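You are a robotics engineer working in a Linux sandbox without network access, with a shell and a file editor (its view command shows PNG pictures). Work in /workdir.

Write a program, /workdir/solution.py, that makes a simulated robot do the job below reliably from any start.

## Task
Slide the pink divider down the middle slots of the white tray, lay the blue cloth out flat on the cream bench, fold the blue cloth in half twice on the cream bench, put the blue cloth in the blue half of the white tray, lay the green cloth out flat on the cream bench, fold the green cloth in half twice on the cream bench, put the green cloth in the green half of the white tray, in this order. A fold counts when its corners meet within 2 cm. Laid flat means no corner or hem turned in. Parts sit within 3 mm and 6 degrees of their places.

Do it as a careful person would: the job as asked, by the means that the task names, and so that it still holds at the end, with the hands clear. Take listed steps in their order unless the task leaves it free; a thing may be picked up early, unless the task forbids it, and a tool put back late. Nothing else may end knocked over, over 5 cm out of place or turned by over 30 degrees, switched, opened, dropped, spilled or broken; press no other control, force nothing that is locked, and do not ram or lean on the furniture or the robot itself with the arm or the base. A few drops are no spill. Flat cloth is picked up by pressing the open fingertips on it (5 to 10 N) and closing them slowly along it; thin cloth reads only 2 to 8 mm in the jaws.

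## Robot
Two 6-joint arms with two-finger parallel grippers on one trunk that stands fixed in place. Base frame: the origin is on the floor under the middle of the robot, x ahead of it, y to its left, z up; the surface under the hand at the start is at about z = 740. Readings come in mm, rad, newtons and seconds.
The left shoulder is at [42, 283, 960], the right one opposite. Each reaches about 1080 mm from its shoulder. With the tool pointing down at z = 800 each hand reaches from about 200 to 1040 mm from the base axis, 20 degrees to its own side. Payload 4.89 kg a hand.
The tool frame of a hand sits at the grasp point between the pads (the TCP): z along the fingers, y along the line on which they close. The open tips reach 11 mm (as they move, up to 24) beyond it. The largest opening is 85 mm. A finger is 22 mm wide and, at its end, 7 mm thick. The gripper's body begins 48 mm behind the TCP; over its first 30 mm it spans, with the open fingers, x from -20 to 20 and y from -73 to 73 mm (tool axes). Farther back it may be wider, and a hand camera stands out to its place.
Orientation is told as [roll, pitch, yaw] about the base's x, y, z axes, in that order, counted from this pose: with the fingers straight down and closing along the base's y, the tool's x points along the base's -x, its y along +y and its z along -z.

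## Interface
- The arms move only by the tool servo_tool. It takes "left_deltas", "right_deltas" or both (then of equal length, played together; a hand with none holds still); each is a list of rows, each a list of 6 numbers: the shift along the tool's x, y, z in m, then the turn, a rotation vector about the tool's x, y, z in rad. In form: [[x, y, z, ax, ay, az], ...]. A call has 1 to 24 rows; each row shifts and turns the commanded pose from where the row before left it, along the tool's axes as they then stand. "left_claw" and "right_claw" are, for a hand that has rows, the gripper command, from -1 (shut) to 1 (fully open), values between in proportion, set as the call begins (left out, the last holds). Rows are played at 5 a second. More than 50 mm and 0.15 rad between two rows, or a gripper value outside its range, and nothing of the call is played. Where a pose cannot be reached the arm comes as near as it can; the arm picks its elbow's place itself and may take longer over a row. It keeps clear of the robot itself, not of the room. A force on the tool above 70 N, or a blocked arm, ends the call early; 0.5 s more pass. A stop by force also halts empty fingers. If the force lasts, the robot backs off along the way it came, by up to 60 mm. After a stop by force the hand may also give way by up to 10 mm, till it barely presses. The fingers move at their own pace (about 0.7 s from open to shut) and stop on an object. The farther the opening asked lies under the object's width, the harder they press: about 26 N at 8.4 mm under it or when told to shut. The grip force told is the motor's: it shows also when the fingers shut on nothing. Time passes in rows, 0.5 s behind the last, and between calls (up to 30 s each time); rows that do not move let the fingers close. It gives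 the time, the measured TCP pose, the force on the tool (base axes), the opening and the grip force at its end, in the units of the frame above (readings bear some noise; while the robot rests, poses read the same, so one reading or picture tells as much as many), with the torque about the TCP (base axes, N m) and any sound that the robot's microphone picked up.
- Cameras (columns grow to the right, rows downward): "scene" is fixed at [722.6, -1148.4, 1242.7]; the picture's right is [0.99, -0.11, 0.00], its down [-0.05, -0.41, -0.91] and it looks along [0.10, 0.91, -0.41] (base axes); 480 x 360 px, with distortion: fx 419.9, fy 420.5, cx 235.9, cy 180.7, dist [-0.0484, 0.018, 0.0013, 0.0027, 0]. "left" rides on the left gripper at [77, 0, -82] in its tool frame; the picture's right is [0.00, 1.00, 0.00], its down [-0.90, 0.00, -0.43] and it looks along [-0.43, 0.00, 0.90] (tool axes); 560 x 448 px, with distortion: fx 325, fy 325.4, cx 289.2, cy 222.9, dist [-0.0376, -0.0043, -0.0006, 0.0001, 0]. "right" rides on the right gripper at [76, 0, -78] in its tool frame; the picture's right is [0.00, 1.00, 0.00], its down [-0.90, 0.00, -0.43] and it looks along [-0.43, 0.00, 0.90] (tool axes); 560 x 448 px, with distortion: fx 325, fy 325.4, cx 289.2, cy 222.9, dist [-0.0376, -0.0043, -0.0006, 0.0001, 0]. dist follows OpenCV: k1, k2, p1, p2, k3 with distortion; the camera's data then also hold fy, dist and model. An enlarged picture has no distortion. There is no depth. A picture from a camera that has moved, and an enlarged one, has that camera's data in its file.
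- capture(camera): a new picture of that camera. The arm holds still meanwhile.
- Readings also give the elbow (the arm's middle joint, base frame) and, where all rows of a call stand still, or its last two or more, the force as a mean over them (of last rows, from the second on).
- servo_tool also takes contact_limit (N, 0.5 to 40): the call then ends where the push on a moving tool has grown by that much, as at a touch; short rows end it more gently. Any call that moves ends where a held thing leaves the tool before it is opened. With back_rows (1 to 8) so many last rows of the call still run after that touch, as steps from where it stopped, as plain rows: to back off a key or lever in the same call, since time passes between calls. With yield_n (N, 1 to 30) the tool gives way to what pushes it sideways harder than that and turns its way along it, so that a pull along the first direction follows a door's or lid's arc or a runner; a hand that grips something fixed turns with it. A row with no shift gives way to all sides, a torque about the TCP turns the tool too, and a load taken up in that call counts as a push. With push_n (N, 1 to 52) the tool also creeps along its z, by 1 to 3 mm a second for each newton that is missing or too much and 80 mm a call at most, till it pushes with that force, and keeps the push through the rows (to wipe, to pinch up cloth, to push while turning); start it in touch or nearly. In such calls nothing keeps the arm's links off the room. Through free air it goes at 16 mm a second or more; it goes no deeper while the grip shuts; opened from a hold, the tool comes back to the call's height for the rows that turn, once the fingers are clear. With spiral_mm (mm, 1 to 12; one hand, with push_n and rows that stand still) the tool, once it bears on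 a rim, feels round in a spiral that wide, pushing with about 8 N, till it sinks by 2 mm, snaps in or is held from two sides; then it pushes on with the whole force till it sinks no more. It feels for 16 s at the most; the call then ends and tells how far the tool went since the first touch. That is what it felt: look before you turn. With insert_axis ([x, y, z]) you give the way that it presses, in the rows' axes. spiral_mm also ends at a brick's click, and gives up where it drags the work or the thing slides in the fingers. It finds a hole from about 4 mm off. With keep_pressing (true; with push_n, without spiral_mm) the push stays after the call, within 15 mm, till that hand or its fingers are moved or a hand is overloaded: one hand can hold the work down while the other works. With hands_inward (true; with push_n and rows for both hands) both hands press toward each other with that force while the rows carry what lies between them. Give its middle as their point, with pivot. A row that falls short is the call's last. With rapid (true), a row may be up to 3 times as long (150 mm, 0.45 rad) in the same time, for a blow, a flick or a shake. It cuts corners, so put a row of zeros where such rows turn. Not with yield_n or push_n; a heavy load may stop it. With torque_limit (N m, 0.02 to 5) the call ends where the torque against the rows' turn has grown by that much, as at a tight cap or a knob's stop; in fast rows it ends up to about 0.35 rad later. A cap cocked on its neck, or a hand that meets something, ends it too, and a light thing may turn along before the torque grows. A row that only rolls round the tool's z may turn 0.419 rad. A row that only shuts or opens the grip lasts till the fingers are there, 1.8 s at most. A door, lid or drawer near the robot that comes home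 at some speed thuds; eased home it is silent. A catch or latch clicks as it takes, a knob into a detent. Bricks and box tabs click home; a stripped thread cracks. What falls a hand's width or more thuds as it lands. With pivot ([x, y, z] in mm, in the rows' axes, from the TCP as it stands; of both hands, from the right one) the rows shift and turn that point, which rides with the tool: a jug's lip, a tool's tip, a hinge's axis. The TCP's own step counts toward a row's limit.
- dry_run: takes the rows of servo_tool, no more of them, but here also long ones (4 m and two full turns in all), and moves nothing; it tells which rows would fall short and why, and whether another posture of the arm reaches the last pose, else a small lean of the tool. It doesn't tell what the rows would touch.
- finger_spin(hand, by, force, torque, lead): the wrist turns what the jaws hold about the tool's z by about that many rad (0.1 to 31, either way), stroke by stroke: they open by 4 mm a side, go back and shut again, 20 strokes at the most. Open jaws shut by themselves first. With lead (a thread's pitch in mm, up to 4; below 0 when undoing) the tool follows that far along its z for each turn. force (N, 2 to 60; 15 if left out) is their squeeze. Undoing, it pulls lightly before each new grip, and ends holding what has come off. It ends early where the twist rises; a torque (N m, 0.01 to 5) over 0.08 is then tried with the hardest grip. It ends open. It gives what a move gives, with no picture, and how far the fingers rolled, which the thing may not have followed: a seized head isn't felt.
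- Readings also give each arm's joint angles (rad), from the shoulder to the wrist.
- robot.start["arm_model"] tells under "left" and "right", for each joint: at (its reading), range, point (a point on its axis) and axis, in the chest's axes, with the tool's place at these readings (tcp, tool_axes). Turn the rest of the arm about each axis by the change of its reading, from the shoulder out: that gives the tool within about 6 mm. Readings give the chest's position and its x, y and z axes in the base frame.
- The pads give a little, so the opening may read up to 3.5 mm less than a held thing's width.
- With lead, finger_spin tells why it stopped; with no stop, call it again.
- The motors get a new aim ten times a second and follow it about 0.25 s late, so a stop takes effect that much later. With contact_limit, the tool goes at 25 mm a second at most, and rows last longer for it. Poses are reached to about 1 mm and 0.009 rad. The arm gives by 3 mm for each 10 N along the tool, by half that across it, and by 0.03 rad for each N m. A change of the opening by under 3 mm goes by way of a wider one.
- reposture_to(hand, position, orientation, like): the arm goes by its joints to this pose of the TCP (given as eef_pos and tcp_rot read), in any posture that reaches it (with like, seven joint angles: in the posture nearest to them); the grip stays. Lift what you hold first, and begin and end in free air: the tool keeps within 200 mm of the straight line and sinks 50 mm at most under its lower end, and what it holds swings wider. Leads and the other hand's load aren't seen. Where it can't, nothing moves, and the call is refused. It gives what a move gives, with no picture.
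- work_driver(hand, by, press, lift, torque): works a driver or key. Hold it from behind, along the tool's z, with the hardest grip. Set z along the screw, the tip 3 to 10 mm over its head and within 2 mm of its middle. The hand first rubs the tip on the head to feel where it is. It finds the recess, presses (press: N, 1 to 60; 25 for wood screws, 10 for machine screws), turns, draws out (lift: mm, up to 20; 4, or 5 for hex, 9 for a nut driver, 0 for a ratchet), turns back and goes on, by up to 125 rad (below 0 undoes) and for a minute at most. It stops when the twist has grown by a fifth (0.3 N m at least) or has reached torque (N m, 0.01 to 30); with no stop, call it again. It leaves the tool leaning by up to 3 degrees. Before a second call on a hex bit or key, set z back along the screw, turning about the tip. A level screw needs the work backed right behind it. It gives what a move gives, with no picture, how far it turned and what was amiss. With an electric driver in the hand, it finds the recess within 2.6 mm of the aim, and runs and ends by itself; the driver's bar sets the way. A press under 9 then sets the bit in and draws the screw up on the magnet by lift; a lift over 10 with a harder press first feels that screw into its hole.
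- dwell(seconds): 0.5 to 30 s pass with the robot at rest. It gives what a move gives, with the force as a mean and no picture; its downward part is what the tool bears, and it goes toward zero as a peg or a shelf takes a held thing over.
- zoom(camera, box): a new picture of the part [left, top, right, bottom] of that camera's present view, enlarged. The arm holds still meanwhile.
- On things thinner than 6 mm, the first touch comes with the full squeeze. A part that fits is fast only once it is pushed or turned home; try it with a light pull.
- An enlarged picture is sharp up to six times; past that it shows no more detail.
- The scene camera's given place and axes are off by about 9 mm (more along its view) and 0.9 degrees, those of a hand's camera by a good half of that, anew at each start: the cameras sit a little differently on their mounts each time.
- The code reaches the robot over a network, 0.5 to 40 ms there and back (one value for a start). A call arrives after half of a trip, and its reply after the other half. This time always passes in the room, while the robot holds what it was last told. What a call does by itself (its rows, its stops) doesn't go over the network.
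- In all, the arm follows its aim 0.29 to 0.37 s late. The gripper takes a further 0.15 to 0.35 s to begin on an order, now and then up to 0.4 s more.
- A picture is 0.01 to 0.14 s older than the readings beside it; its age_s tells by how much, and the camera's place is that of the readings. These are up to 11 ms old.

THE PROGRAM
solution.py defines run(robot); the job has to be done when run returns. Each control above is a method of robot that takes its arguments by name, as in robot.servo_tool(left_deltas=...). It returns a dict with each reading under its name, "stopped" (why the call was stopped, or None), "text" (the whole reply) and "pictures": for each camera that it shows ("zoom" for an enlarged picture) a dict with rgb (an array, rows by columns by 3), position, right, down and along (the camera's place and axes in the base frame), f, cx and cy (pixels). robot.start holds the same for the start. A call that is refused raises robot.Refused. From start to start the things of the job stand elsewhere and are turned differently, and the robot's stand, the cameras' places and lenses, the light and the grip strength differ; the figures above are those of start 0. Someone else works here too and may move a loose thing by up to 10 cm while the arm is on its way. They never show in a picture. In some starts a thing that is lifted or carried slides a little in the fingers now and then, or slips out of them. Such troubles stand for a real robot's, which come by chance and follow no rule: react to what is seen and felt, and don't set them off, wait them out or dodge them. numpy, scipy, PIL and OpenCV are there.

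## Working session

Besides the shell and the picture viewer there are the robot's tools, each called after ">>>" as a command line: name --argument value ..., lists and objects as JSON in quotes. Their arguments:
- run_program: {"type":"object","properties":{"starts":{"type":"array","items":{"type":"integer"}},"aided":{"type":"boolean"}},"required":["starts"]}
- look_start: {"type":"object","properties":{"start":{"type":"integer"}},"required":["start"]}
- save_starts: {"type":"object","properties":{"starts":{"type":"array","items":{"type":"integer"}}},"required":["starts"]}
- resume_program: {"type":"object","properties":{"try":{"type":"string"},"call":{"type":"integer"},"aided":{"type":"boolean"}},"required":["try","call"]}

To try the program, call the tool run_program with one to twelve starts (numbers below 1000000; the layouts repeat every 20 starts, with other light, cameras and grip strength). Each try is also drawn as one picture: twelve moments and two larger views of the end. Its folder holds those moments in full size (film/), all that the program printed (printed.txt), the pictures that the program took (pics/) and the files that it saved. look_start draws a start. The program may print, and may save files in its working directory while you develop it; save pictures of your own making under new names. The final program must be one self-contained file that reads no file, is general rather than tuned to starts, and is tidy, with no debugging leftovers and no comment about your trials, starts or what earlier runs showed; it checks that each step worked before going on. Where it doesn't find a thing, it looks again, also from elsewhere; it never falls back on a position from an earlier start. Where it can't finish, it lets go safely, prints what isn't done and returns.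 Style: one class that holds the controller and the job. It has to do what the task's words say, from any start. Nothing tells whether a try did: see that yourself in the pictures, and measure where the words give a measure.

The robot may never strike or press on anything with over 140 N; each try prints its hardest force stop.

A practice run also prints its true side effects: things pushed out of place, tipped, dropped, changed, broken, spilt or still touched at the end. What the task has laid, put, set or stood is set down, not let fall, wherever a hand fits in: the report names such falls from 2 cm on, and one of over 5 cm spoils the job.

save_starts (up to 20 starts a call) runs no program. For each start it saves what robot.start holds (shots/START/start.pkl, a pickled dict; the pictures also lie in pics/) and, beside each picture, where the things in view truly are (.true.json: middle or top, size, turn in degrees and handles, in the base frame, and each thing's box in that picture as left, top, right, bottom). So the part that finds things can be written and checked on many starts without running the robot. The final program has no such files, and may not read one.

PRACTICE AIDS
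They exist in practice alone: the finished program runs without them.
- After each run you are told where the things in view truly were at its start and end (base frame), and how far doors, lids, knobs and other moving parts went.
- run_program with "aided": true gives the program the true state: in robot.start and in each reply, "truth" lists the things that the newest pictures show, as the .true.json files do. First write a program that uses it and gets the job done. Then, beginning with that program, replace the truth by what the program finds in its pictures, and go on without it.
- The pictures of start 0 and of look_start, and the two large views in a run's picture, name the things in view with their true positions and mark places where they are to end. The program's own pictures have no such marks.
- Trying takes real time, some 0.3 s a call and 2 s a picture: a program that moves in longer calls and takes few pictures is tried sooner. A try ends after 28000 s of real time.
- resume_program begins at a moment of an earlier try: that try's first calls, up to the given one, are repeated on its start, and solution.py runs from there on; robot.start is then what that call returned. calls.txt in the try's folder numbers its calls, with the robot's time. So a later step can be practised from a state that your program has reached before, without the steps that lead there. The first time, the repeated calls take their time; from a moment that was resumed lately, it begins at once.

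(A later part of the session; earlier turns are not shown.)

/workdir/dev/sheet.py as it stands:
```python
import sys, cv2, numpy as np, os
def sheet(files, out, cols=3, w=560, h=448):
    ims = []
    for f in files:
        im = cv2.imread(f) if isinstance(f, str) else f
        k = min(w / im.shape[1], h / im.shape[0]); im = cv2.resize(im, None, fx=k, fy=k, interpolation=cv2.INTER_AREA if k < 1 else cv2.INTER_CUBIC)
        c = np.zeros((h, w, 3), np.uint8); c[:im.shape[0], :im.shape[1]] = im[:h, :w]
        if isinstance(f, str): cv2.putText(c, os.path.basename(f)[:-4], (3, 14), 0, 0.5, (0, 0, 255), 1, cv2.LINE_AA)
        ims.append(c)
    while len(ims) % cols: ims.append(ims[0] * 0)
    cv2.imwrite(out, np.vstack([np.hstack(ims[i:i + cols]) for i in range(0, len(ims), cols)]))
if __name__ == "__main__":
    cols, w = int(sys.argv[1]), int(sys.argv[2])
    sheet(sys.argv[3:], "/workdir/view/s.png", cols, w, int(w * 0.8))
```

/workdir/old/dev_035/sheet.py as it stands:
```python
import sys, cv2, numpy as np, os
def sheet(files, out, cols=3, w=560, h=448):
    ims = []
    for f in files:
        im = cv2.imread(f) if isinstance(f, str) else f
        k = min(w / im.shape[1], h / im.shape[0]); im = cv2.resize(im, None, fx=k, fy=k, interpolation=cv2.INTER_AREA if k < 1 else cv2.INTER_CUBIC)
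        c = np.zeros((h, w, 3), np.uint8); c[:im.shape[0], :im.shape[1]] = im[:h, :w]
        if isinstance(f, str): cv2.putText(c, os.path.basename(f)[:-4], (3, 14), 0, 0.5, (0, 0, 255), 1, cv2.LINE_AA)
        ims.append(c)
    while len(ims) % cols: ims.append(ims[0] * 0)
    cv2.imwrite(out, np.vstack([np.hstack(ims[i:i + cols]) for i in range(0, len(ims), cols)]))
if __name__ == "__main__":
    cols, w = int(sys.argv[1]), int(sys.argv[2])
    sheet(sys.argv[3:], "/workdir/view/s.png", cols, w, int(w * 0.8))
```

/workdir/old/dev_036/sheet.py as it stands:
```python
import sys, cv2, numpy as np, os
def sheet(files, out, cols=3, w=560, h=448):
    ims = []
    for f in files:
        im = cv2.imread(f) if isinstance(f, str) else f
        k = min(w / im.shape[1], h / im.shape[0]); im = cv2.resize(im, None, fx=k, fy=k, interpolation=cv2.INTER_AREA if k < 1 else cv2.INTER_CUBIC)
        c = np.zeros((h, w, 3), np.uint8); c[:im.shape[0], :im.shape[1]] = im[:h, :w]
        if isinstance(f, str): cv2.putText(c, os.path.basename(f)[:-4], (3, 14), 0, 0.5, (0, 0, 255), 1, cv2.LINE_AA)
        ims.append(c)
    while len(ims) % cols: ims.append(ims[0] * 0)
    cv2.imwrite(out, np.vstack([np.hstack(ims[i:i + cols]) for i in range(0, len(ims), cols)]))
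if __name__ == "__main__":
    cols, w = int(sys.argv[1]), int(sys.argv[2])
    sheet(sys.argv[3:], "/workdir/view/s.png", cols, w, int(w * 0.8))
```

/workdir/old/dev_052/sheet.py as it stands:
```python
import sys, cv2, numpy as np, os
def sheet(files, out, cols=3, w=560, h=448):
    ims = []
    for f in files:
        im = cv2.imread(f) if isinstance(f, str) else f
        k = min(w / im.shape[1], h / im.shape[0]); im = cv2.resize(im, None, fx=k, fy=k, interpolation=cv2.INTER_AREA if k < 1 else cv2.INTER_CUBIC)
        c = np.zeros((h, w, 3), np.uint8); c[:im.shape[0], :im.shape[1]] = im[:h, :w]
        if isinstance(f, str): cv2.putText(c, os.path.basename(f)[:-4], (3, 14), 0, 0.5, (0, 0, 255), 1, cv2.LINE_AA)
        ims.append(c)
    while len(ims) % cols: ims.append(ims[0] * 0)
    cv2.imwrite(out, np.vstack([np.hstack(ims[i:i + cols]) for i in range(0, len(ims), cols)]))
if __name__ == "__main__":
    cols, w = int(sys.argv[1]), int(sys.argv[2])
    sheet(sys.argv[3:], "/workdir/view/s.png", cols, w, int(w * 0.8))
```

>>> run_program --starts '[400,401,403,404,405,406,407,408,409,410,411,412]'

```text
start 400: the program ran to its end; ended at 797 s after 517 calls; force stops 0; side effects: none; picture: runs/080_start400/film.png
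truly, at the start (base frame, mm): pink divider middle [882.0, -98.0, 769.0], turned -117.0 degrees; blue cloth middle [591.0, 192.0, 758.0], its own corners [[541.0, 289.0, 742.0], [538.0, 195.0, 741.0], [585.0, 93.0, 741.0], [669.0, 233.0, 742.0]], 31% lying open; cream bench top [768.0, -76.0, 740.0], turned -90.0 degrees; blue half of the white tray top [582.0, -386.0, 743.0], turned -90.0 degrees; green cloth middle [808.0, 244.0, 755.0], its own corners [[793.0, 214.0, 745.0], [809.0, 119.0, 741.0], [855.0, 172.0, 741.0], [855.0, 356.0, 741.0]], 37% lying open; green half of the white tray top [774.0, -386.0, 743.0], turned -90.0 degrees; white cloth tray middle [678.0, -386.0, 758.0], turned -90.0 degrees; wooden stand middle [882.0, -98.0, 749.0], turned -117.0 degrees
truly, at the end (base frame, mm): pink divider middle [677.0, -384.0, 769.0], turned -90.0 degrees; blue cloth middle [576.0, -385.0, 747.0], its own corners [[510.0, -321.0, 747.0], [513.0, -317.0, 746.0], [510.0, -322.0, 746.0], [514.0, -326.0, 745.0]], 27% lying open; cream bench top [768.0, -76.0, 740.0], turned -90.0 degrees; blue half of the white tray top [582.0, -384.0, 743.0], turned -90.0 degrees; green cloth middle [769.0, -377.0, 746.0], its own corners [[707.0, -308.0, 745.0], [706.0, -320.0, 745.0], [705.0, -314.0, 749.0], [708.0, -310.0, 746.0]], 27% lying open; green half of the white tray top [774.0, -384.0, 743.0], turned -90.0 degrees; white cloth tray middle [678.0, -384.0, 758.0], turned -90.0 degrees; orange club t-shirt middle [671.0, 648.0, 785.0], its own corners (two of the hem, then the upper outer ends) [[630.0, 577.0, 742.0], [657.0, 615.0, 741.0], [790.0, 589.0, 745.0], [702.0, 582.0, 744.0]], the middle of its top edge [697.0, 645.0, 841.0], 14% lying open

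start 401: the program ran to its end; ended at 1612 s after 1036 calls; force stops 0; side effects: none; picture: runs/080_start401/film.png
truly, at the start (base frame, mm): pink divider middle [885.0, -176.0, 769.0], turned -54.0 degrees; blue cloth middle [591.0, 192.0, 758.0], its own corners [[541.0, 289.0, 742.0], [538.0, 195.0, 741.0], [585.0, 93.0, 741.0], [669.0, 233.0, 742.0]], 31% lying open; cream bench top [768.0, -76.0, 740.0], turned -90.0 degrees; blue half of the white tray top [582.0, -386.0, 743.0], turned -90.0 degrees; green cloth middle [808.0, 244.0, 755.0], its own corners [[793.0, 214.0, 745.0], [809.0, 119.0, 741.0], [855.0, 172.0, 741.0], [855.0, 356.0, 741.0]], 37% lying open; green half of the white tray top [774.0, -386.0, 743.0], turned -90.0 degrees; white cloth tray middle [678.0, -386.0, 758.0], turned -90.0 degrees; orange club t-shirt middle [671.0, 648.0, 785.0], its own corners (two of the hem, then the upper outer ends) [[630.0, 577.0, 742.0], [657.0, 615.0, 741.0], [790.0, 589.0, 745.0], [702.0, 582.0, 744.0]], the middle of its top edge [697.0, 645.0, 841.0], 14% lying open; wooden stand middle [885.0, -176.0, 749.0], turned -54.0 degrees
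truly, at the end (base frame, mm): pink divider middle [678.0, -388.0, 769.0], turned -90.0 degrees; blue cloth middle [580.0, -383.0, 746.0], its own corners [[514.0, -319.0, 747.0], [516.0, -317.0, 747.0], [517.0, -314.0, 746.0], [520.0, -319.0, 745.0]], 26% lying open; cream bench top [768.0, -76.0, 740.0], turned -90.0 degrees; blue half of the white tray top [582.0, -387.0, 743.0], turned -90.0 degrees; green cloth middle [770.0, -364.0, 748.0], its own corners [[704.0, -304.0, 759.0], [715.0, -298.0, 745.0], [711.0, -298.0, 760.0], [737.0, -298.0, 767.0]], 28% lying open; green half of the white tray top [774.0, -387.0, 743.0], turned -90.0 degrees; white cloth tray middle [678.0, -387.0, 758.0], turned -90.0 degrees; orange club t-shirt middle [671.0, 648.0, 785.0], its own corners (two of the hem, then the upper outer ends) [[630.0, 577.0, 742.0], [657.0, 615.0, 741.0], [790.0, 589.0, 745.0], [702.0, 582.0, 744.0]], the middle of its top edge [697.0, 645.0, 841.0], 14% lying open
Starting over: a layer of the green cloth is turned back.

start 403: the program ran to its end; ended at 749 s after 465 calls; force stops 0; side effects: none; picture: runs/080_start403/film.png
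truly, at the start (base frame, mm): pink divider middle [910.0, -87.0, 769.0], turned -82.0 degrees; blue cloth middle [591.0, 192.0, 758.0], its own corners [[541.0, 289.0, 742.0], [538.0, 195.0, 741.0], [585.0, 93.0, 741.0], [669.0, 233.0, 742.0]], 31% lying open; cream bench top [768.0, -76.0, 740.0], turned -90.0 degrees; blue half of the white tray top [582.0, -386.0, 743.0], turned -90.0 degrees; green cloth middle [808.0, 244.0, 755.0], its own corners [[793.0, 214.0, 745.0], [809.0, 119.0, 741.0], [855.0, 172.0, 741.0], [855.0, 356.0, 741.0]], 37% lying open; green half of the white tray top [774.0, -386.0, 743.0], turned -90.0 degrees; white cloth tray middle [678.0, -386.0, 758.0], turned -90.0 degrees; orange club t-shirt middle [671.0, 648.0, 785.0], its own corners (two of the hem, then the upper outer ends) [[630.0, 577.0, 742.0], [657.0, 615.0, 741.0], [790.0, 589.0, 745.0], [702.0, 582.0, 744.0]], the middle of its top edge [697.0, 645.0, 841.0], 14% lying open
truly, at the end (base frame, mm): pink divider middle [678.0, -384.0, 769.0], turned -90.0 degrees; blue cloth middle [579.0, -380.0, 747.0], its own corners [[514.0, -311.0, 748.0], [519.0, -314.0, 747.0], [516.0, -316.0, 745.0], [516.0, -320.0, 748.0]], 27% lying open; cream bench top [768.0, -76.0, 740.0], turned -90.0 degrees; blue half of the white tray top [583.0, -384.0, 743.0], turned -90.0 degrees; green cloth middle [773.0, -383.0, 747.0], its own corners [[709.0, -324.0, 745.0], [709.0, -321.0, 747.0], [708.0, -316.0, 746.0], [710.0, -322.0, 746.0]], 27% lying open; green half of the white tray top [775.0, -383.0, 743.0], turned -90.0 degrees; white cloth tray middle [679.0, -383.0, 758.0], turned -90.0 degrees; orange club t-shirt middle [671.0, 648.0, 785.0], its own corners (two of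 the hem, then the upper outer ends) [[630.0, 577.0, 742.0], [657.0, 615.0, 741.0], [790.0, 589.0, 745.0], [702.0, 582.0, 744.0]], the middle of its top edge [697.0, 645.0, 841.0], 14% lying open

start 404: the program ran to its end; ended at 1023 s after 662 calls; force stops 0; side effects: none; picture: runs/080_start404/film.png
truly, at the start (base frame, mm): pink divider middle [907.0, -119.0, 769.0], turned -115.0 degrees; blue cloth middle [591.0, 192.0, 758.0], its own corners [[541.0, 289.0, 742.0], [538.0, 195.0, 741.0], [585.0, 93.0, 741.0], [669.0, 233.0, 742.0]], 31% lying open; cream bench top [768.0, -76.0, 740.0], turned -90.0 degrees; blue half of the white tray top [582.0, -386.0, 743.0], turned -90.0 degrees; green cloth middle [808.0, 244.0, 755.0], its own corners [[793.0, 214.0, 745.0], [809.0, 119.0, 741.0], [855.0, 172.0, 741.0], [855.0, 356.0, 741.0]], 37% lying open; green half of the white tray top [774.0, -386.0, 743.0], turned -90.0 degrees; white cloth tray middle [678.0, -386.0, 758.0], turned -90.0 degrees
truly, at the end (base frame, mm): pink divider middle [677.0, -384.0, 769.0], turned -90.0 degrees; blue cloth middle [578.0, -380.0, 746.0], its own corners [[520.0, -310.0, 747.0], [518.0, -311.0, 747.0], [515.0, -313.0, 745.0], [518.0, -316.0, 748.0]], 26% lying open; cream bench top [768.0, -76.0, 740.0], turned -90.0 degrees; blue half of the white tray top [582.0, -385.0, 743.0], turned -90.0 degrees; green cloth middle [771.0, -382.0, 748.0], its own corners [[708.0, -316.0, 745.0], [712.0, -319.0, 747.0], [711.0, -319.0, 748.0], [708.0, -319.0, 754.0]], 26% lying open; green half of the white tray top [774.0, -385.0, 743.0], turned -90.0 degrees; white cloth tray middle [678.0, -385.0, 758.0], turned -90.0 degrees;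 orange club t-shirt middle [671.0, 648.0, 785.0], its own corners (two of the hem, then the upper outer ends) [[630.0, 577.0, 742.0], [657.0, 615.0, 741.0], [790.0, 589.0, 745.0], [702.0, 582.0, 744.0]], the middle of its top edge [697.0, 645.0, 841.0], 14% lying open

start 405: the program ran to its end; ended at 718 s after 467 calls; force stops 0; side effects: none; picture: runs/080_start405/film.png
truly, at the start (base frame, mm): pink divider middle [869.0, -150.0, 769.0], turned -118.0 degrees; blue cloth middle [591.0, 192.0, 758.0], its own corners [[541.0, 289.0, 742.0], [538.0, 195.0, 741.0], [585.0, 93.0, 741.0], [669.0, 233.0, 742.0]], 31% lying open; cream bench top [768.0, -76.0, 740.0], turned -90.0 degrees; blue half of the white tray top [582.0, -386.0, 743.0], turned -90.0 degrees; green cloth middle [808.0, 244.0, 755.0], its own corners [[793.0, 214.0, 745.0], [809.0, 119.0, 741.0], [855.0, 172.0, 741.0], [855.0, 356.0, 741.0]], 37% lying open; green half of the white tray top [774.0, -386.0, 743.0], turned -90.0 degrees; white cloth tray middle [678.0, -386.0, 758.0], turned -90.0 degrees
truly, at the end (base frame, mm): pink divider middle [679.0, -385.0, 769.0], turned -90.0 degrees; blue cloth middle [576.0, -381.0, 746.0], its own corners [[514.0, -312.0, 746.0], [515.0, -316.0, 745.0], [513.0, -316.0, 747.0], [517.0, -314.0, 747.0]], 26% lying open; cream bench top [768.0, -76.0, 740.0], turned -90.0 degrees; blue half of the white tray top [582.0, -384.0, 743.0], turned -90.0 degrees; green cloth middle [771.0, -373.0, 748.0], its own corners [[716.0, -302.0, 748.0], [718.0, -302.0, 747.0], [713.0, -303.0, 746.0], [712.0, -308.0, 745.0]], 26% lying open; green half of the white tray top [774.0, -384.0, 743.0], turned -90.0 degrees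; white cloth tray middle [678.0, -384.0, 758.0], turned -90.0 degrees; orange club t-shirt middle [671.0, 648.0, 785.0], its own corners (two of the hem, then the upper outer ends) [[630.0, 577.0, 742.0], [657.0, 615.0, 741.0], [790.0, 589.0, 745.0], [702.0, 582.0, 744.0]], the middle of its top edge [697.0, 645.0, 841.0], 14% lying open

start 406: the program ran to its end; ended at 719 s after 469 calls; force stops 0; side effects: none; picture: runs/080_start406/film.png
truly, at the start (base frame, mm): pink divider middle [834.0, 20.0, 769.0], turned -71.0 degrees; blue cloth middle [591.0, 192.0, 758.0], its own corners [[541.0, 289.0, 742.0], [538.0, 195.0, 741.0], [585.0, 93.0, 741.0], [669.0, 233.0, 742.0]], 31% lying open; cream bench top [768.0, -76.0, 740.0], turned -90.0 degrees; blue half of the white tray top [582.0, -386.0, 743.0], turned -90.0 degrees; green cloth middle [808.0, 244.0, 755.0], its own corners [[793.0, 214.0, 745.0], [809.0, 119.0, 741.0], [855.0, 172.0, 741.0], [855.0, 356.0, 741.0]], 37% lying open; green half of the white tray top [774.0, -386.0, 743.0], turned -90.0 degrees; white cloth tray middle [678.0, -386.0, 758.0], turned -90.0 degrees; wooden stand middle [834.0, 20.0, 749.0], turned -71.0 degrees
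truly, at the end (base frame, mm): pink divider middle [677.0, -384.0, 769.0], turned -90.0 degrees; blue cloth middle [577.0, -381.0, 746.0], its own corners [[516.0, -318.0, 745.0], [514.0, -317.0, 751.0], [514.0, -313.0, 746.0], [513.0, -314.0, 746.0]], 26% lying open; cream bench top [768.0, -76.0, 740.0], turned -90.0 degrees; blue half of the white tray top [582.0, -384.0, 743.0], turned -90.0 degrees; green cloth middle [770.0, -374.0, 748.0], its own corners [[710.0, -312.0, 745.0], [715.0, -308.0, 747.0], [715.0, -297.0, 745.0], [712.0, -311.0, 746.0]], 26% lying open; green half of the white tray top [774.0, -384.0, 743.0], turned -90.0 degrees; white cloth tray middle [678.0, -384.0, 758.0], turned -90.0 degrees; orange club t-shirt middle [671.0, 648.0, 785.0], its own corners (two of the hem, then the upper outer ends) [[630.0, 577.0, 742.0], [657.0, 615.0, 741.0], [790.0, 589.0, 745.0], [702.0, 582.0, 744.0]], the middle of its top edge [697.0, 645.0, 841.0], 14% lying open

start 407: the program ran to its end; ended at 708 s after 443 calls; force stops 0; side effects: none; picture: runs/080_start407/film.png
truly, at the start (base frame, mm): pink divider middle [902.0, -150.0, 769.0], turned -94.0 degrees; blue cloth middle [591.0, 192.0, 758.0], its own corners [[541.0, 290.0, 742.0], [538.0, 196.0, 741.0], [584.0, 94.0, 741.0], [669.0, 233.0, 742.0]], 31% lying open; cream bench top [768.0, -76.0, 740.0], turned -90.0 degrees; blue half of the white tray top [582.0, -386.0, 743.0], turned -90.0 degrees; green cloth middle [808.0, 245.0, 755.0], its own corners [[793.0, 214.0, 745.0], [809.0, 119.0, 741.0], [855.0, 172.0, 741.0], [855.0, 357.0, 741.0]], 37% lying open; green half of the white tray top [774.0, -386.0, 743.0], turned -90.0 degrees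; white cloth tray middle [678.0, -386.0, 758.0], turned -90.0 degrees; wooden stand middle [902.0, -150.0, 749.0], turned -94.0 degrees
truly, at the end (base frame, mm): pink divider middle [679.0, -385.0, 769.0], turned -90.0 degrees; blue cloth middle [578.0, -382.0, 747.0], its own corners [[514.0, -314.0, 748.0], [514.0, -318.0, 747.0], [513.0, -317.0, 745.0], [514.0, -323.0, 748.0]], 27% lying open; cream bench top [768.0, -76.0, 740.0], turned -90.0 degrees; blue half of the white tray top [583.0, -384.0, 743.0], turned -90.0 degrees; green cloth middle [769.0, -377.0, 746.0], its own corners [[707.0, -309.0, 745.0], [709.0, -316.0, 745.0], [705.0, -313.0, 750.0], [709.0, -310.0, 746.0]], 26% lying open; green half of the white tray top [775.0, -384.0, 743.0], turned -90.0 degrees; white cloth tray middle [679.0, -384.0, 758.0], turned -90.0 degrees; orange club t-shirt middle [671.0, 648.0, 785.0], its own corners (two of the hem, then the upper outer ends) [[630.0, 577.0, 742.0], [656.0, 616.0, 741.0], [789.0, 590.0, 745.0], [702.0, 583.0, 744.0]], the middle of its top edge [697.0, 646.0, 841.0], 14% lying open

start 408: the program ran to its end; ended at 719 s after 455 calls; force stops 0; side effects: none; picture: runs/080_start408/film.png
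truly, at the start (base frame, mm): pink divider middle [887.0, -18.0, 769.0], turned -70.0 degrees; blue cloth middle [591.0, 192.0, 758.0], its own corners [[541.0, 289.0, 742.0], [538.0, 195.0, 741.0], [585.0, 93.0, 741.0], [669.0, 233.0, 742.0]], 31% lying open; cream bench top [768.0, -76.0, 740.0], turned -90.0 degrees; blue half of the white tray top [582.0, -386.0, 743.0], turned -90.0 degrees; green cloth middle [808.0, 244.0, 755.0], its own corners [[793.0, 214.0, 745.0], [809.0, 119.0, 741.0], [855.0, 172.0, 741.0], [855.0, 356.0, 741.0]], 37% lying open; green half of the white tray top [774.0, -386.0, 743.0], turned -90.0 degrees; white cloth tray middle [678.0, -386.0, 758.0], turned -90.0 degrees; wooden stand middle [887.0, -18.0, 749.0], turned -70.0 degrees
truly, at the end (base frame, mm): pink divider middle [678.0, -385.0, 769.0], turned -90.0 degrees; blue cloth middle [577.0, -383.0, 747.0], its own corners [[513.0, -313.0, 746.0], [514.0, -315.0, 745.0], [512.0, -321.0, 747.0], [519.0, -316.0, 747.0]], 27% lying open; cream bench top [768.0, -76.0, 740.0], turned -90.0 degrees; blue half of the white tray top [582.0, -385.0, 743.0], turned -90.0 degrees; green cloth middle [771.0, -381.0, 747.0], its own corners [[708.0, -313.0, 749.0], [708.0, -319.0, 746.0], [706.0, -318.0, 745.0], [709.0, -323.0, 749.0]], 27% lying open; green half of the white tray top [774.0, -385.0, 743.0], turned -90.0 degrees; white cloth tray middle [678.0, -385.0, 758.0], turned -90.0 degrees; orange club t-shirt middle [671.0, 648.0, 785.0], its own corners (two of the hem, then the upper outer ends) [[630.0, 577.0, 742.0], [657.0, 615.0, 741.0], [790.0, 589.0, 745.0], [702.0, 582.0, 744.0]], the middle of its top edge [697.0, 645.0, 841.0], 14% lying open

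start 409: the program ran to its end; ended at 796 s after 491 calls; force stops 0; side effects: none; picture: runs/080_start409/film.png
truly, at the start (base frame, mm): pink divider middle [888.0, -93.0, 769.0], turned -53.0 degrees; blue cloth middle [591.0, 192.0, 758.0], its own corners [[541.0, 289.0, 742.0], [538.0, 195.0, 741.0], [585.0, 93.0, 741.0], [669.0, 233.0, 742.0]], 31% lying open; cream bench top [768.0, -76.0, 740.0], turned -90.0 degrees; blue half of the white tray top [582.0, -386.0, 743.0], turned -90.0 degrees; green cloth middle [808.0, 244.0, 755.0], its own corners [[793.0, 214.0, 745.0], [809.0, 119.0, 741.0], [855.0, 172.0, 741.0], [855.0, 356.0, 741.0]], 37% lying open; green half of the white tray top [774.0, -386.0, 743.0], turned -90.0 degrees; white cloth tray middle [678.0, -386.0, 758.0], turned -90.0 degrees; wooden stand middle [888.0, -93.0, 749.0], turned -53.0 degrees
truly, at the end (base frame, mm): pink divider middle [678.0, -384.0, 769.0], turned -90.0 degrees; blue cloth middle [577.0, -382.0, 747.0], its own corners [[515.0, -314.0, 745.0], [515.0, -317.0, 745.0], [510.0, -319.0, 747.0], [514.0, -318.0, 747.0]], 26% lying open; cream bench top [768.0, -76.0, 740.0], turned -90.0 degrees; blue half of the white tray top [582.0, -385.0, 743.0], turned -90.0 degrees; green cloth middle [770.0, -382.0, 746.0], its own corners [[707.0, -317.0, 745.0], [707.0, -317.0, 746.0], [707.0, -313.0, 748.0], [705.0, -326.0, 748.0]], 26% lying open; green half of the white tray top [774.0, -385.0, 743.0], turned -90.0 degrees; white cloth tray middle [678.0, -385.0, 758.0], turned -90.0 degrees; orange club t-shirt middle [671.0, 648.0, 785.0], its own corners (two of the hem, then the upper outer ends) [[630.0, 577.0, 742.0], [657.0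, 615.0, 741.0], [790.0, 589.0, 745.0], [702.0, 582.0, 744.0]], the middle of its top edge [697.0, 645.0, 841.0], 14% lying open

start 410: the program ran to its end; ended at 851 s after 540 calls; force stops 0; side effects: none; picture: runs/080_start410/film.png
truly, at the start (base frame, mm): pink divider middle [883.0, 18.0, 769.0], turned -77.0 degrees; blue cloth middle [591.0, 192.0, 758.0], its own corners [[541.0, 289.0, 742.0], [538.0, 195.0, 741.0], [585.0, 93.0, 741.0], [669.0, 233.0, 742.0]], 31% lying open; cream bench top [768.0, -76.0, 740.0], turned -90.0 degrees; blue half of the white tray top [582.0, -386.0, 743.0], turned -90.0 degrees; green cloth middle [808.0, 244.0, 755.0], its own corners [[793.0, 214.0, 745.0], [809.0, 119.0, 741.0], [855.0, 172.0, 741.0], [855.0, 356.0, 741.0]], 37% lying open; green half of the white tray top [774.0, -386.0, 743.0], turned -90.0 degrees; white cloth tray middle [678.0, -386.0, 758.0], turned -90.0 degrees; orange club t-shirt middle [671.0, 648.0, 785.0], its own corners (two of the hem, then the upper outer ends) [[630.0, 577.0, 742.0], [657.0, 615.0, 741.0], [790.0, 589.0, 745.0], [702.0, 582.0, 744.0]], the middle of its top edge [697.0, 645.0, 841.0], 14% lying open
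truly, at the end (base frame, mm): pink divider middle [679.0, -385.0, 769.0], turned -90.0 degrees; blue cloth middle [577.0, -379.0, 747.0], its own corners [[512.0, -311.0, 749.0], [518.0, -312.0, 747.0], [514.0, -312.0, 745.0], [515.0, -319.0, 749.0]], 26% lying open; cream bench top [768.0, -76.0, 740.0], turned -90.0 degrees; blue half of the white tray top [582.0, -385.0, 743.0], turned -90.0 degrees; green cloth middle [769.0, -371.0, 749.0], its own corners [[709.0, -310.0, 745.0], [713.0, -315.0, 745.0], [706.0, -312.0, 750.0], [709.0, -312.0, 747.0]], 24% lying open; green half of the white tray top [774.0, -384.0, 743.0], turned -90.0 degrees; white cloth tray middle [678.0, -385.0, 758.0], turned -90.0 degrees; orange club t-shirt middle [671.0, 648.0, 785.0], its own corners (two of the hem, then the upper outer ends) [[630.0, 577.0, 742.0], [657.0, 615.0, 741.0], [790.0, 589.0, 745.0], [702.0, 582.0, 744.0]], the middle of its top edge [697.0, 645.0, 841.0], 14% lying open

start 411: the program ran to its end; ended at 770 s after 498 calls; force stops 0; side effects: none; picture: runs/080_start411/film.png
truly, at the start (base frame, mm): pink divider middle [896.0, -152.0, 769.0], turned -107.0 degrees; blue cloth middle [591.0, 192.0, 758.0], its own corners [[541.0, 290.0, 742.0], [538.0, 196.0, 741.0], [584.0, 94.0, 741.0], [669.0, 233.0, 742.0]], 31% lying open; cream bench top [768.0, -76.0, 740.0], turned -90.0 degrees; blue half of the white tray top [582.0, -386.0, 743.0], turned -90.0 degrees; green cloth middle [808.0, 245.0, 755.0], its own corners [[793.0, 214.0, 745.0], [809.0, 119.0, 741.0], [855.0, 172.0, 741.0], [855.0, 357.0, 741.0]], 37% lying open; green half of the white tray top [774.0, -386.0, 743.0], turned -90.0 degrees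; white cloth tray middle [678.0, -386.0, 758.0], turned -90.0 degrees; wooden stand middle [896.0, -152.0, 749.0], turned -107.0 degrees; orange club t-shirt middle [671.0, 648.0, 785.0], its own corners (two of the hem, then the upper outer ends) [[630.0, 577.0, 742.0], [656.0, 616.0, 741.0], [789.0, 590.0, 745.0], [702.0, 583.0, 744.0]], the middle of its top edge [697.0, 646.0, 841.0], 14% lying open
truly, at the end (base frame, mm): pink divider middle [678.0, -385.0, 769.0], turned -90.0 degrees; blue cloth middle [579.0, -383.0, 746.0], its own corners [[513.0, -322.0, 747.0], [517.0, -314.0, 746.0], [518.0, -313.0, 745.0], [522.0, -318.0, 745.0]], 27% lying open; cream bench top [768.0, -76.0, 740.0], turned -90.0 degrees; blue half of the white tray top [582.0, -386.0, 743.0], turned -90.0 degrees; green cloth middle [771.0, -382.0, 751.0], its own corners [[719.0, -313.0, 745.0], [713.0, -319.0, 747.0], [716.0, -309.0, 746.0], [718.0, -316.0, 746.0]], 25% lying open; green half of the white tray top [774.0, -386.0, 743.0], turned -90.0 degrees; white cloth tray middle [678.0, -386.0, 758.0], turned -90.0 degrees; orange club t-shirt middle [671.0, 648.0, 785.0], its own corners (two of the hem, then the upper outer ends) [[630.0, 577.0, 742.0], [656.0, 616.0, 741.0], [789.0, 590.0, 745.0], [702.0, 583.0, 744.0]], the middle of its top edge [697.0, 646.0, 841.0], 14% lying open

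start 412: the program ran to its end; ended at 756 s after 475 calls; force stops 0; side effects: none; picture: runs/080_start412/film.png
truly, at the start (base frame, mm): pink divider middle [897.0, -122.0, 769.0], turned -71.0 degrees; blue cloth middle [591.0, 192.0, 758.0], its own corners [[541.0, 290.0, 742.0], [538.0, 196.0, 741.0], [584.0, 94.0, 741.0], [669.0, 233.0, 742.0]], 31% lying open; cream bench top [768.0, -76.0, 740.0], turned -90.0 degrees; blue half of the white tray top [582.0, -386.0, 743.0], turned -90.0 degrees; green cloth middle [808.0, 245.0, 755.0], its own corners [[793.0, 214.0, 745.0], [809.0, 119.0, 741.0], [855.0, 172.0, 741.0], [855.0, 357.0, 741.0]], 37% lying open; green half of the white tray top [774.0, -386.0, 743.0], turned -90.0 degrees; white cloth tray middle [678.0, -386.0, 758.0], turned -90.0 degrees; wooden stand middle [897.0, -122.0, 749.0], turned -71.0 degrees
truly, at the end (base frame, mm): pink divider middle [677.0, -385.0, 769.0], turned -90.0 degrees; blue cloth middle [579.0, -381.0, 747.0], its own corners [[517.0, -316.0, 745.0], [514.0, -320.0, 749.0], [515.0, -314.0, 748.0], [517.0, -316.0, 746.0]], 27% lying open; cream bench top [768.0, -76.0, 740.0], turned -90.0 degrees; blue half of the white tray top [582.0, -384.0, 743.0], turned -90.0 degrees; green cloth middle [773.0, -377.0, 747.0], its own corners [[709.0, -309.0, 747.0], [713.0, -313.0, 746.0], [711.0, -311.0, 745.0], [710.0, -316.0, 748.0]], 27% lying open; green half of the white tray top [774.0, -384.0, 743.0], turned -90.0 degrees; white cloth tray middle [678.0, -384.0, 758.0], turned -90.0 degrees; orange club t-shirt middle [671.0, 648.0, 785.0], its own corners (two of the hem, then the upper outer ends) [[630.0, 577.0, 742.0],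 [656.0, 616.0, 741.0], [789.0, 590.0, 745.0], [702.0, 583.0, 744.0]], the middle of its top edge [697.0, 646.0, 841.0], 14% lying open
```

```bash
cd /workdir; ls runs/080_start401 runs/080_start401/pics | tail -60 | tr '\n' ' '; cat dev/offline.py; cat dev/t22.py; tail -5 runs/080_start401/calls.txt | cut -c1-200
```

```text
707_left.json 707_left.png 709_left.json 709_left.png 723_left.json 723_left.png 725_left.json 725_left.png 745_left.json 745_left.png 747_left.json 747_left.png 769_left.json 769_left.png 771_left.json 771_left.png 792_left.json 792_left.png 794_left.json 794_left.png 816_left.json 816_left.png 818_left.json 818_left.png 831_left.json 831_left.png 845_left.json 845_left.png 847_left.json 847_left.png 868_left.json 868_left.png 870_left.json 870_left.png 892_left.json 892_left.png 894_left.json 894_left.png 896_left.json 896_left.png 917_left.json 917_left.png 919_left.json 919_left.png 941_left.json 941_left.png 943_left.json 943_left.png 964_left.json 964_left.png 966_left.json 966_left.png 973_right.json 973_right.png 975_left.json 975_left.png 990_left.json 990_left.png 992_left.json 992_left.png import sys, glob, json, cv2, numpy as np
sys.path.insert(0, '/workdir/dev')
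import final as S
from pics import load as loadpic
from sheet import sheet
np.set_printoptions(precision=1, suppress=True, linewidth=200)
class R0:
    Refused = Exception; start = {}
def load(d):
    j = S.Job(R0())
    files = sorted((f for f in glob.glob(d + "/pics/*.png") if f.endswith(("left.png", "right.png")) and "/000_" not in f), key=lambda f: int(f.split("/")[-1].split("_")[0]))
    pics = [dict(loadpic(f), hand=f.split("_")[-1][:-4], opening=85, balls=np.array([[0, 0, 3000, 1.0]]), n=int(f.split("/")[-1].split("_")[0])) for f in files]
    ok = j.fit_tray(pics[:7], j.spot_tray(pics[0]), calibrate=True); assert ok
    j.bench = j.tray[2] - S.TRAY_FLOOR
    return j, pics
def crop(j, p, ring, corners, size=340):
    v = j.plan_view(p)[:, :, ::-1].copy()
    if corners is not None: cv2.polylines(v, [np.round(corners[:, :2] - S.MAP_ORIGIN)[:, ::-1].astype(np.int32)], True, (0, 0, 255), 1)
    mid = (ring.min(0) + ring.max(0))[:2] / 2
    return cv2.getRectSubPix(v, (size, size), tuple((mid - S.MAP_ORIGIN)[::-1].tolist()))
if __name__ == "__main__":
    j, pics = load(glob.glob("/workdir/runs/" + sys.argv[1])[0]); col = sys.argv[2]; ims = []
    print(j.tray, j.bench)
    for p in pics:
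        if p["n"] < int(sys.argv[3]) or p["n"] > int(sys.argv[4]) or p["position"][2] < 1150: continue
        try: ring = j.outline(p, col)
        except RuntimeError: continue
        c, m = j.quad(ring, 0.42)
        print(p["n"], p["hand"], np.linalg.norm(c - np.roll(c, 1, 0), axis=1), round(m, 1), round(S.area(ring) / 272 ** 2, 2))
        im = crop(j, p, ring, c if m < 30 else None); cv2.putText(im, str(p["n"]), (3, 24), 0, 0.9, (0, 255, 255), 2); ims.append(im)
    sheet(ims, "/workdir/view/s.png", 8, 220, 220)
from offline import *
j, pics = load(glob.glob("/workdir/runs/" + sys.argv[1])[0]); ims = []
for p in pics:
    if int(sys.argv[2]) <= p["n"] <= int(sys.argv[3]):
        im = p["rgb"][:, :, ::-1].copy(); 
        if p["position"][2] > 1190: im = im[20:244, 150:430].copy()
        cv2.putText(im, str(p["n"]), (3, 24), 0, 0.9, (0, 255, 255), 2); ims.append(im)
sheet(ims, "/workdir/view/s.png", 4, 420, 336)
1032 1605.6 s servo_tool
1033 1605.6 s capture
1034 1609.0 s servo_tool
1035 1609.0 s capture
1036 1612.2 s servo_tool
```

View /workdir/runs/080_start401/film.png

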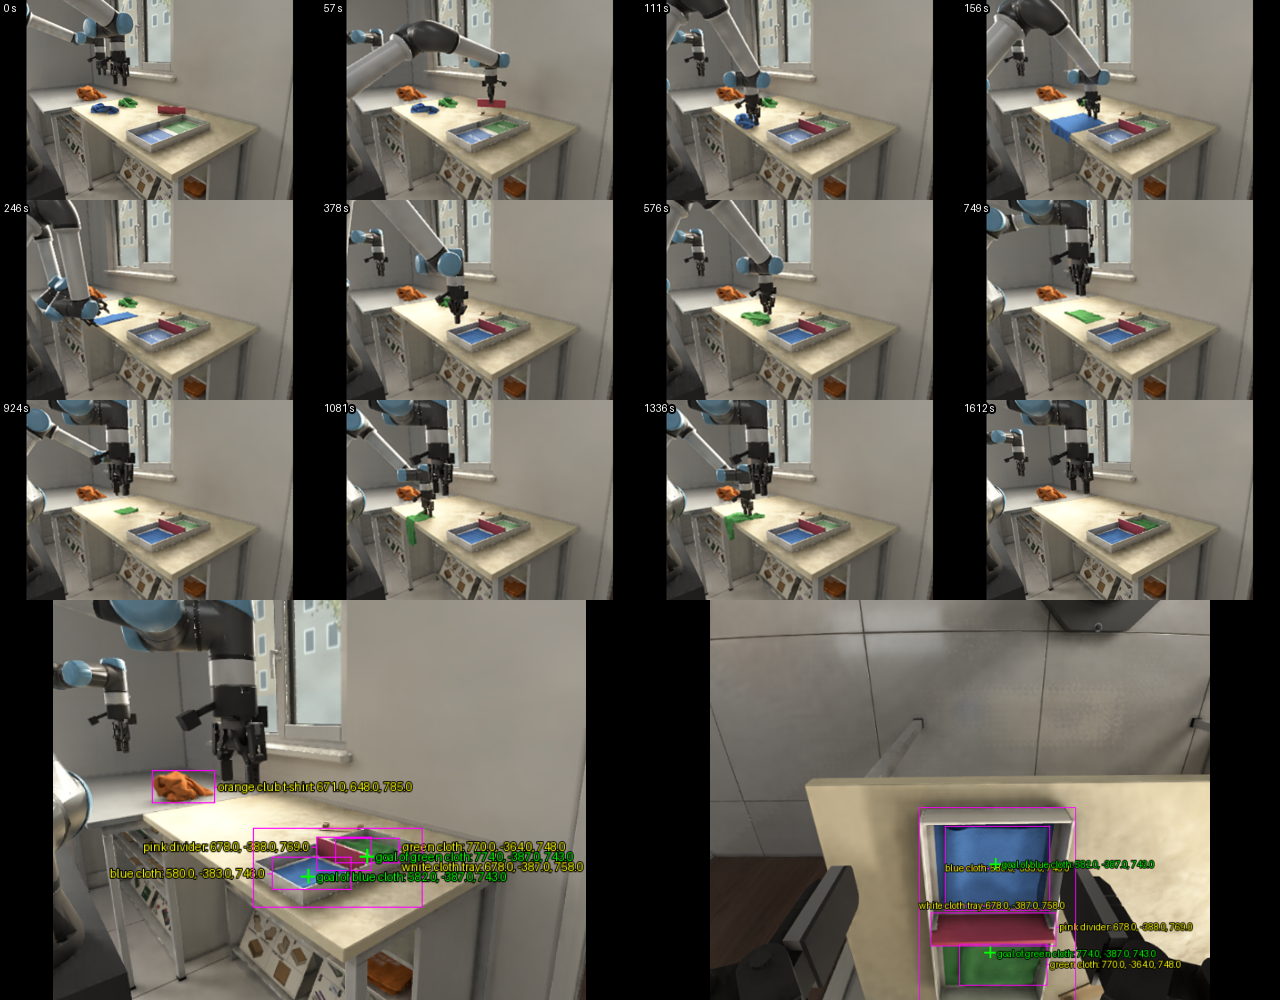

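```bash
cd /workdir/dev; python3 offline.py 080_start401 green 470 1040 | tail -48
```

```text
[ 677.7 -386.8  744.4   -0.1   96.6   80.5   79.5] 740.8909945816631
484 left [279.7 202.9 267.9 266.8] 42.0 0.94
507 left [264.9 268.9 264.5 269.8] 9.8 0.98
517 left [270.6 262.1 261.1 260.3] 7.5 0.96
533 left [274.5 133.8 266.8 133.3] 6.9 0.49
536 left [275.8 133.9 266.5 133.1] 7.0 0.49
544 left [274.5 133.  266.3 133.4] 7.6 0.49
553 right [134.6 275.7 132.7 266.8] 8.4 0.49
570 left [138.9 123.  136.5 136.5] 5.4 0.24
572 right [140.3 123.3 135.9 138.5] 5.4 0.25
601 left [132.2 124.3 136.5 139. ] 6.5 0.24
613 left [137.3 136.4 134.3 124.6] 6.7 0.24
619 right [137.9 137.9 135.9 123.9] 6.7 0.25
642 left [136.9 137.9 121.2 143.1] 6.5 0.25
666 left [135.9 123.8 141.9 135.3] 4.7 0.25
668 left [137.  123.7 142.4 136.8] 5.1 0.25
692 left [123.2 140.7 137.4 134.4] 6.5 0.25
694 left [122.8 140.7 136.3 133.8] 6.4 0.25
707 left [142.1 134.1 109.9 133. ] 31.6 0.27
709 left [138.4 133.5 110.1 134.2] 32.1 0.27
723 left [231.4 113.  268.3 119.2] 17.5 0.43
745 left [255.6 132.5 283.8 132.7] 8.1 0.49
769 left [135.9 290.1 131.1 268.7] 10.9 0.51
792 left [275.6 133.6 274.  136.3] 12.5 0.5
816 left [133.  277.5 136.3 290.6] 11.7 0.52
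818 left [132.8 277.6 135.7 291.4] 11.5 0.51
831 left [238.7 148.7 344.1  70.9] 47.5 0.46
845 left [307.3  55.  337.6  71. ] 60.7 0.39
868 left [206.1 196.9 263.4 249. ] 41.5 0.64
892 left [258.2 261.8  57.2 328.1] 32.6 0.63
894 left [256.6 261.9  57.9 324.5] 34.3 0.63
917 left [266.  264.7 122.7 280.5] 33.0 0.68
941 left [261.6 267.6 266.6 263.2] 10.7 0.96
964 left [265.7 273.4 261.8 267. ] 8.6 0.97
973 right [271.3 277.9 263.4 256.2] 9.1 0.96
990 left [274.  134.5 267.5 134.1] 7.1 0.49
992 left [274.7 134.5 266.7 135.4] 7.1 0.49
1000 left [273.7 134.9 264.2 136.2] 5.8 0.49
1009 left [138.9 272.8 133.3 256.8] 8.4 0.49
1026 right [140.3 129.9 147.9 131.8] 9.8 0.26
1028 right [140.4 130.6 148.5 132.4] 9.2 0.26
```

View /workdir/view/s.png

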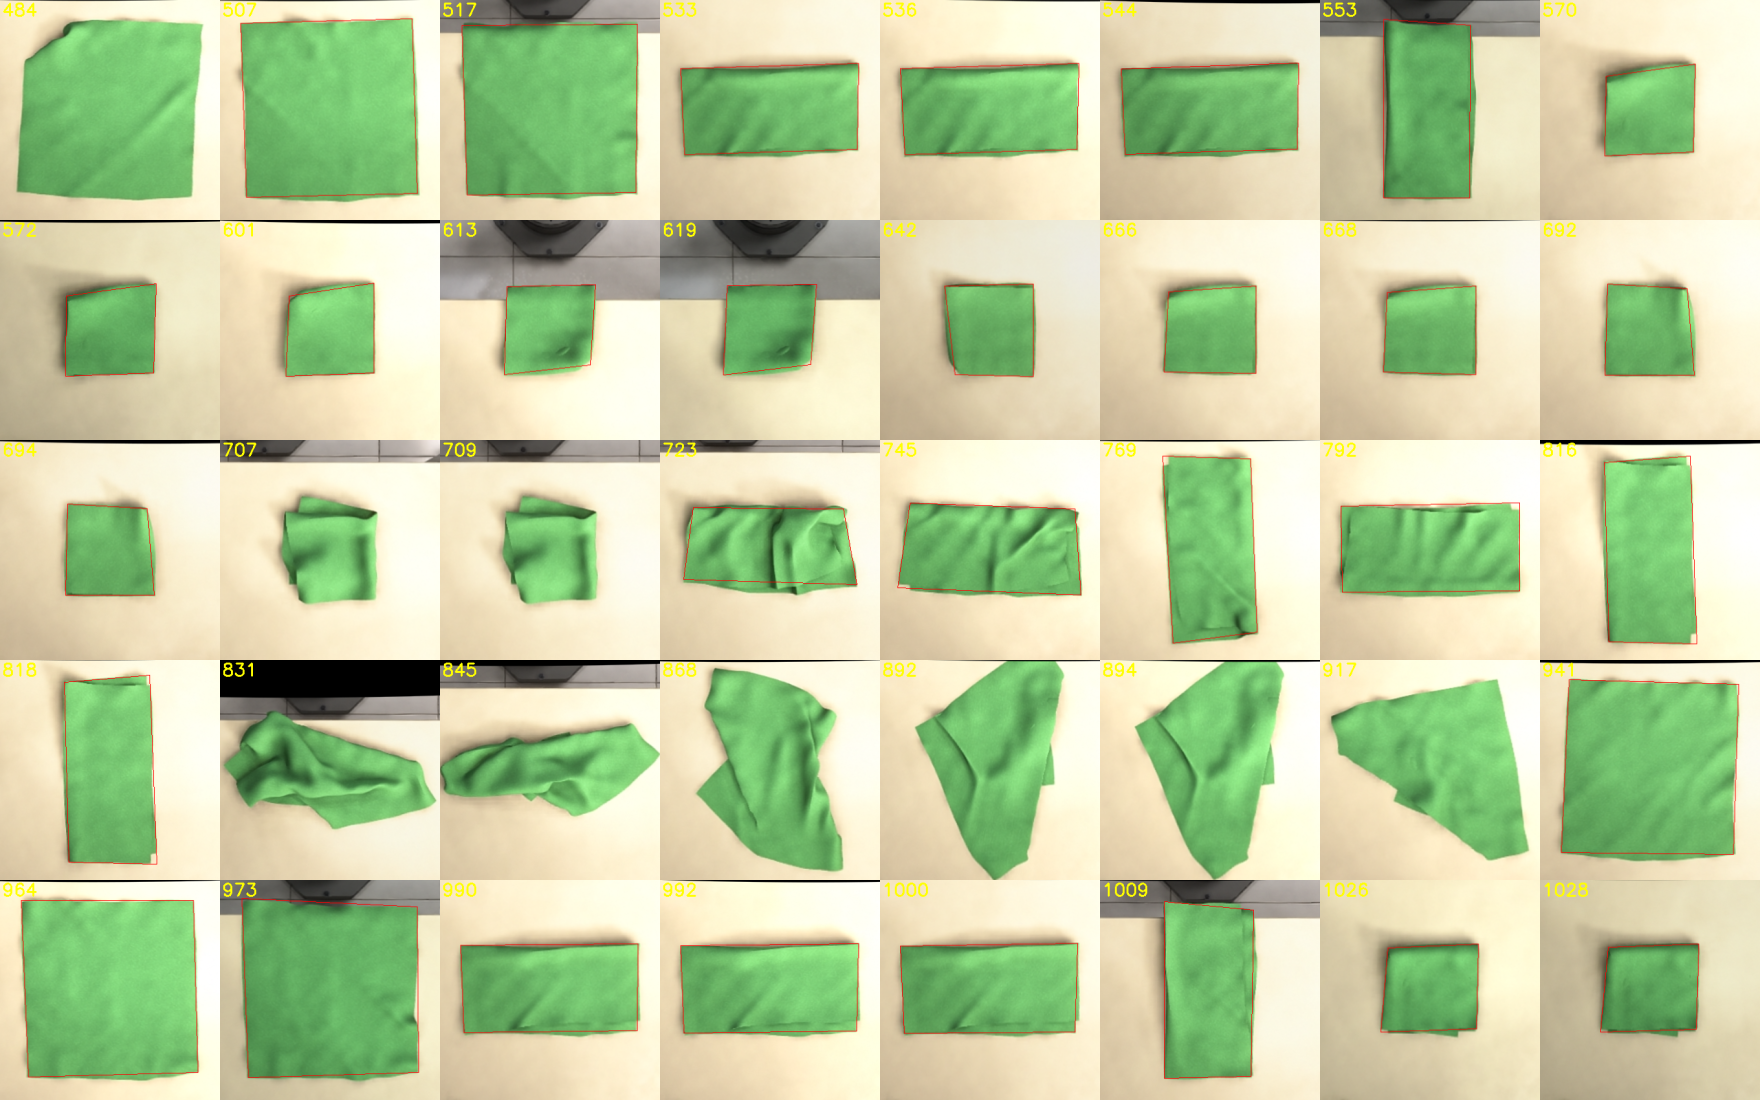

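```bash
cd /workdir/dev; python3 t22.py 080_start401 1020 1300; ls ../runs/080_start401/pics | grep png | sort -n | tail -14 | tr '\n' ' '; grep -l "turned back\|not lie neatly in" ../runs/*/log.txt ../runs/*/printed.txt; grep -ln smooth t*.py
```

```text
1000_left.png 1002_right.png 1009_left.png 1011_left.png 1026_right.png 1028_right.png 1056_right.png 1058_left.png 1067_left.png 1069_right.png 1072_right.png 1083_right.png 1098_right.png 1100_right.png ../runs/036_start123/log.txt
../runs/064_start236/log.txt
../runs/076_start1006/log.txt
../runs/036_start123/printed.txt
../runs/064_start236/printed.txt
../runs/080_start401/printed.txt
tidy.py
```

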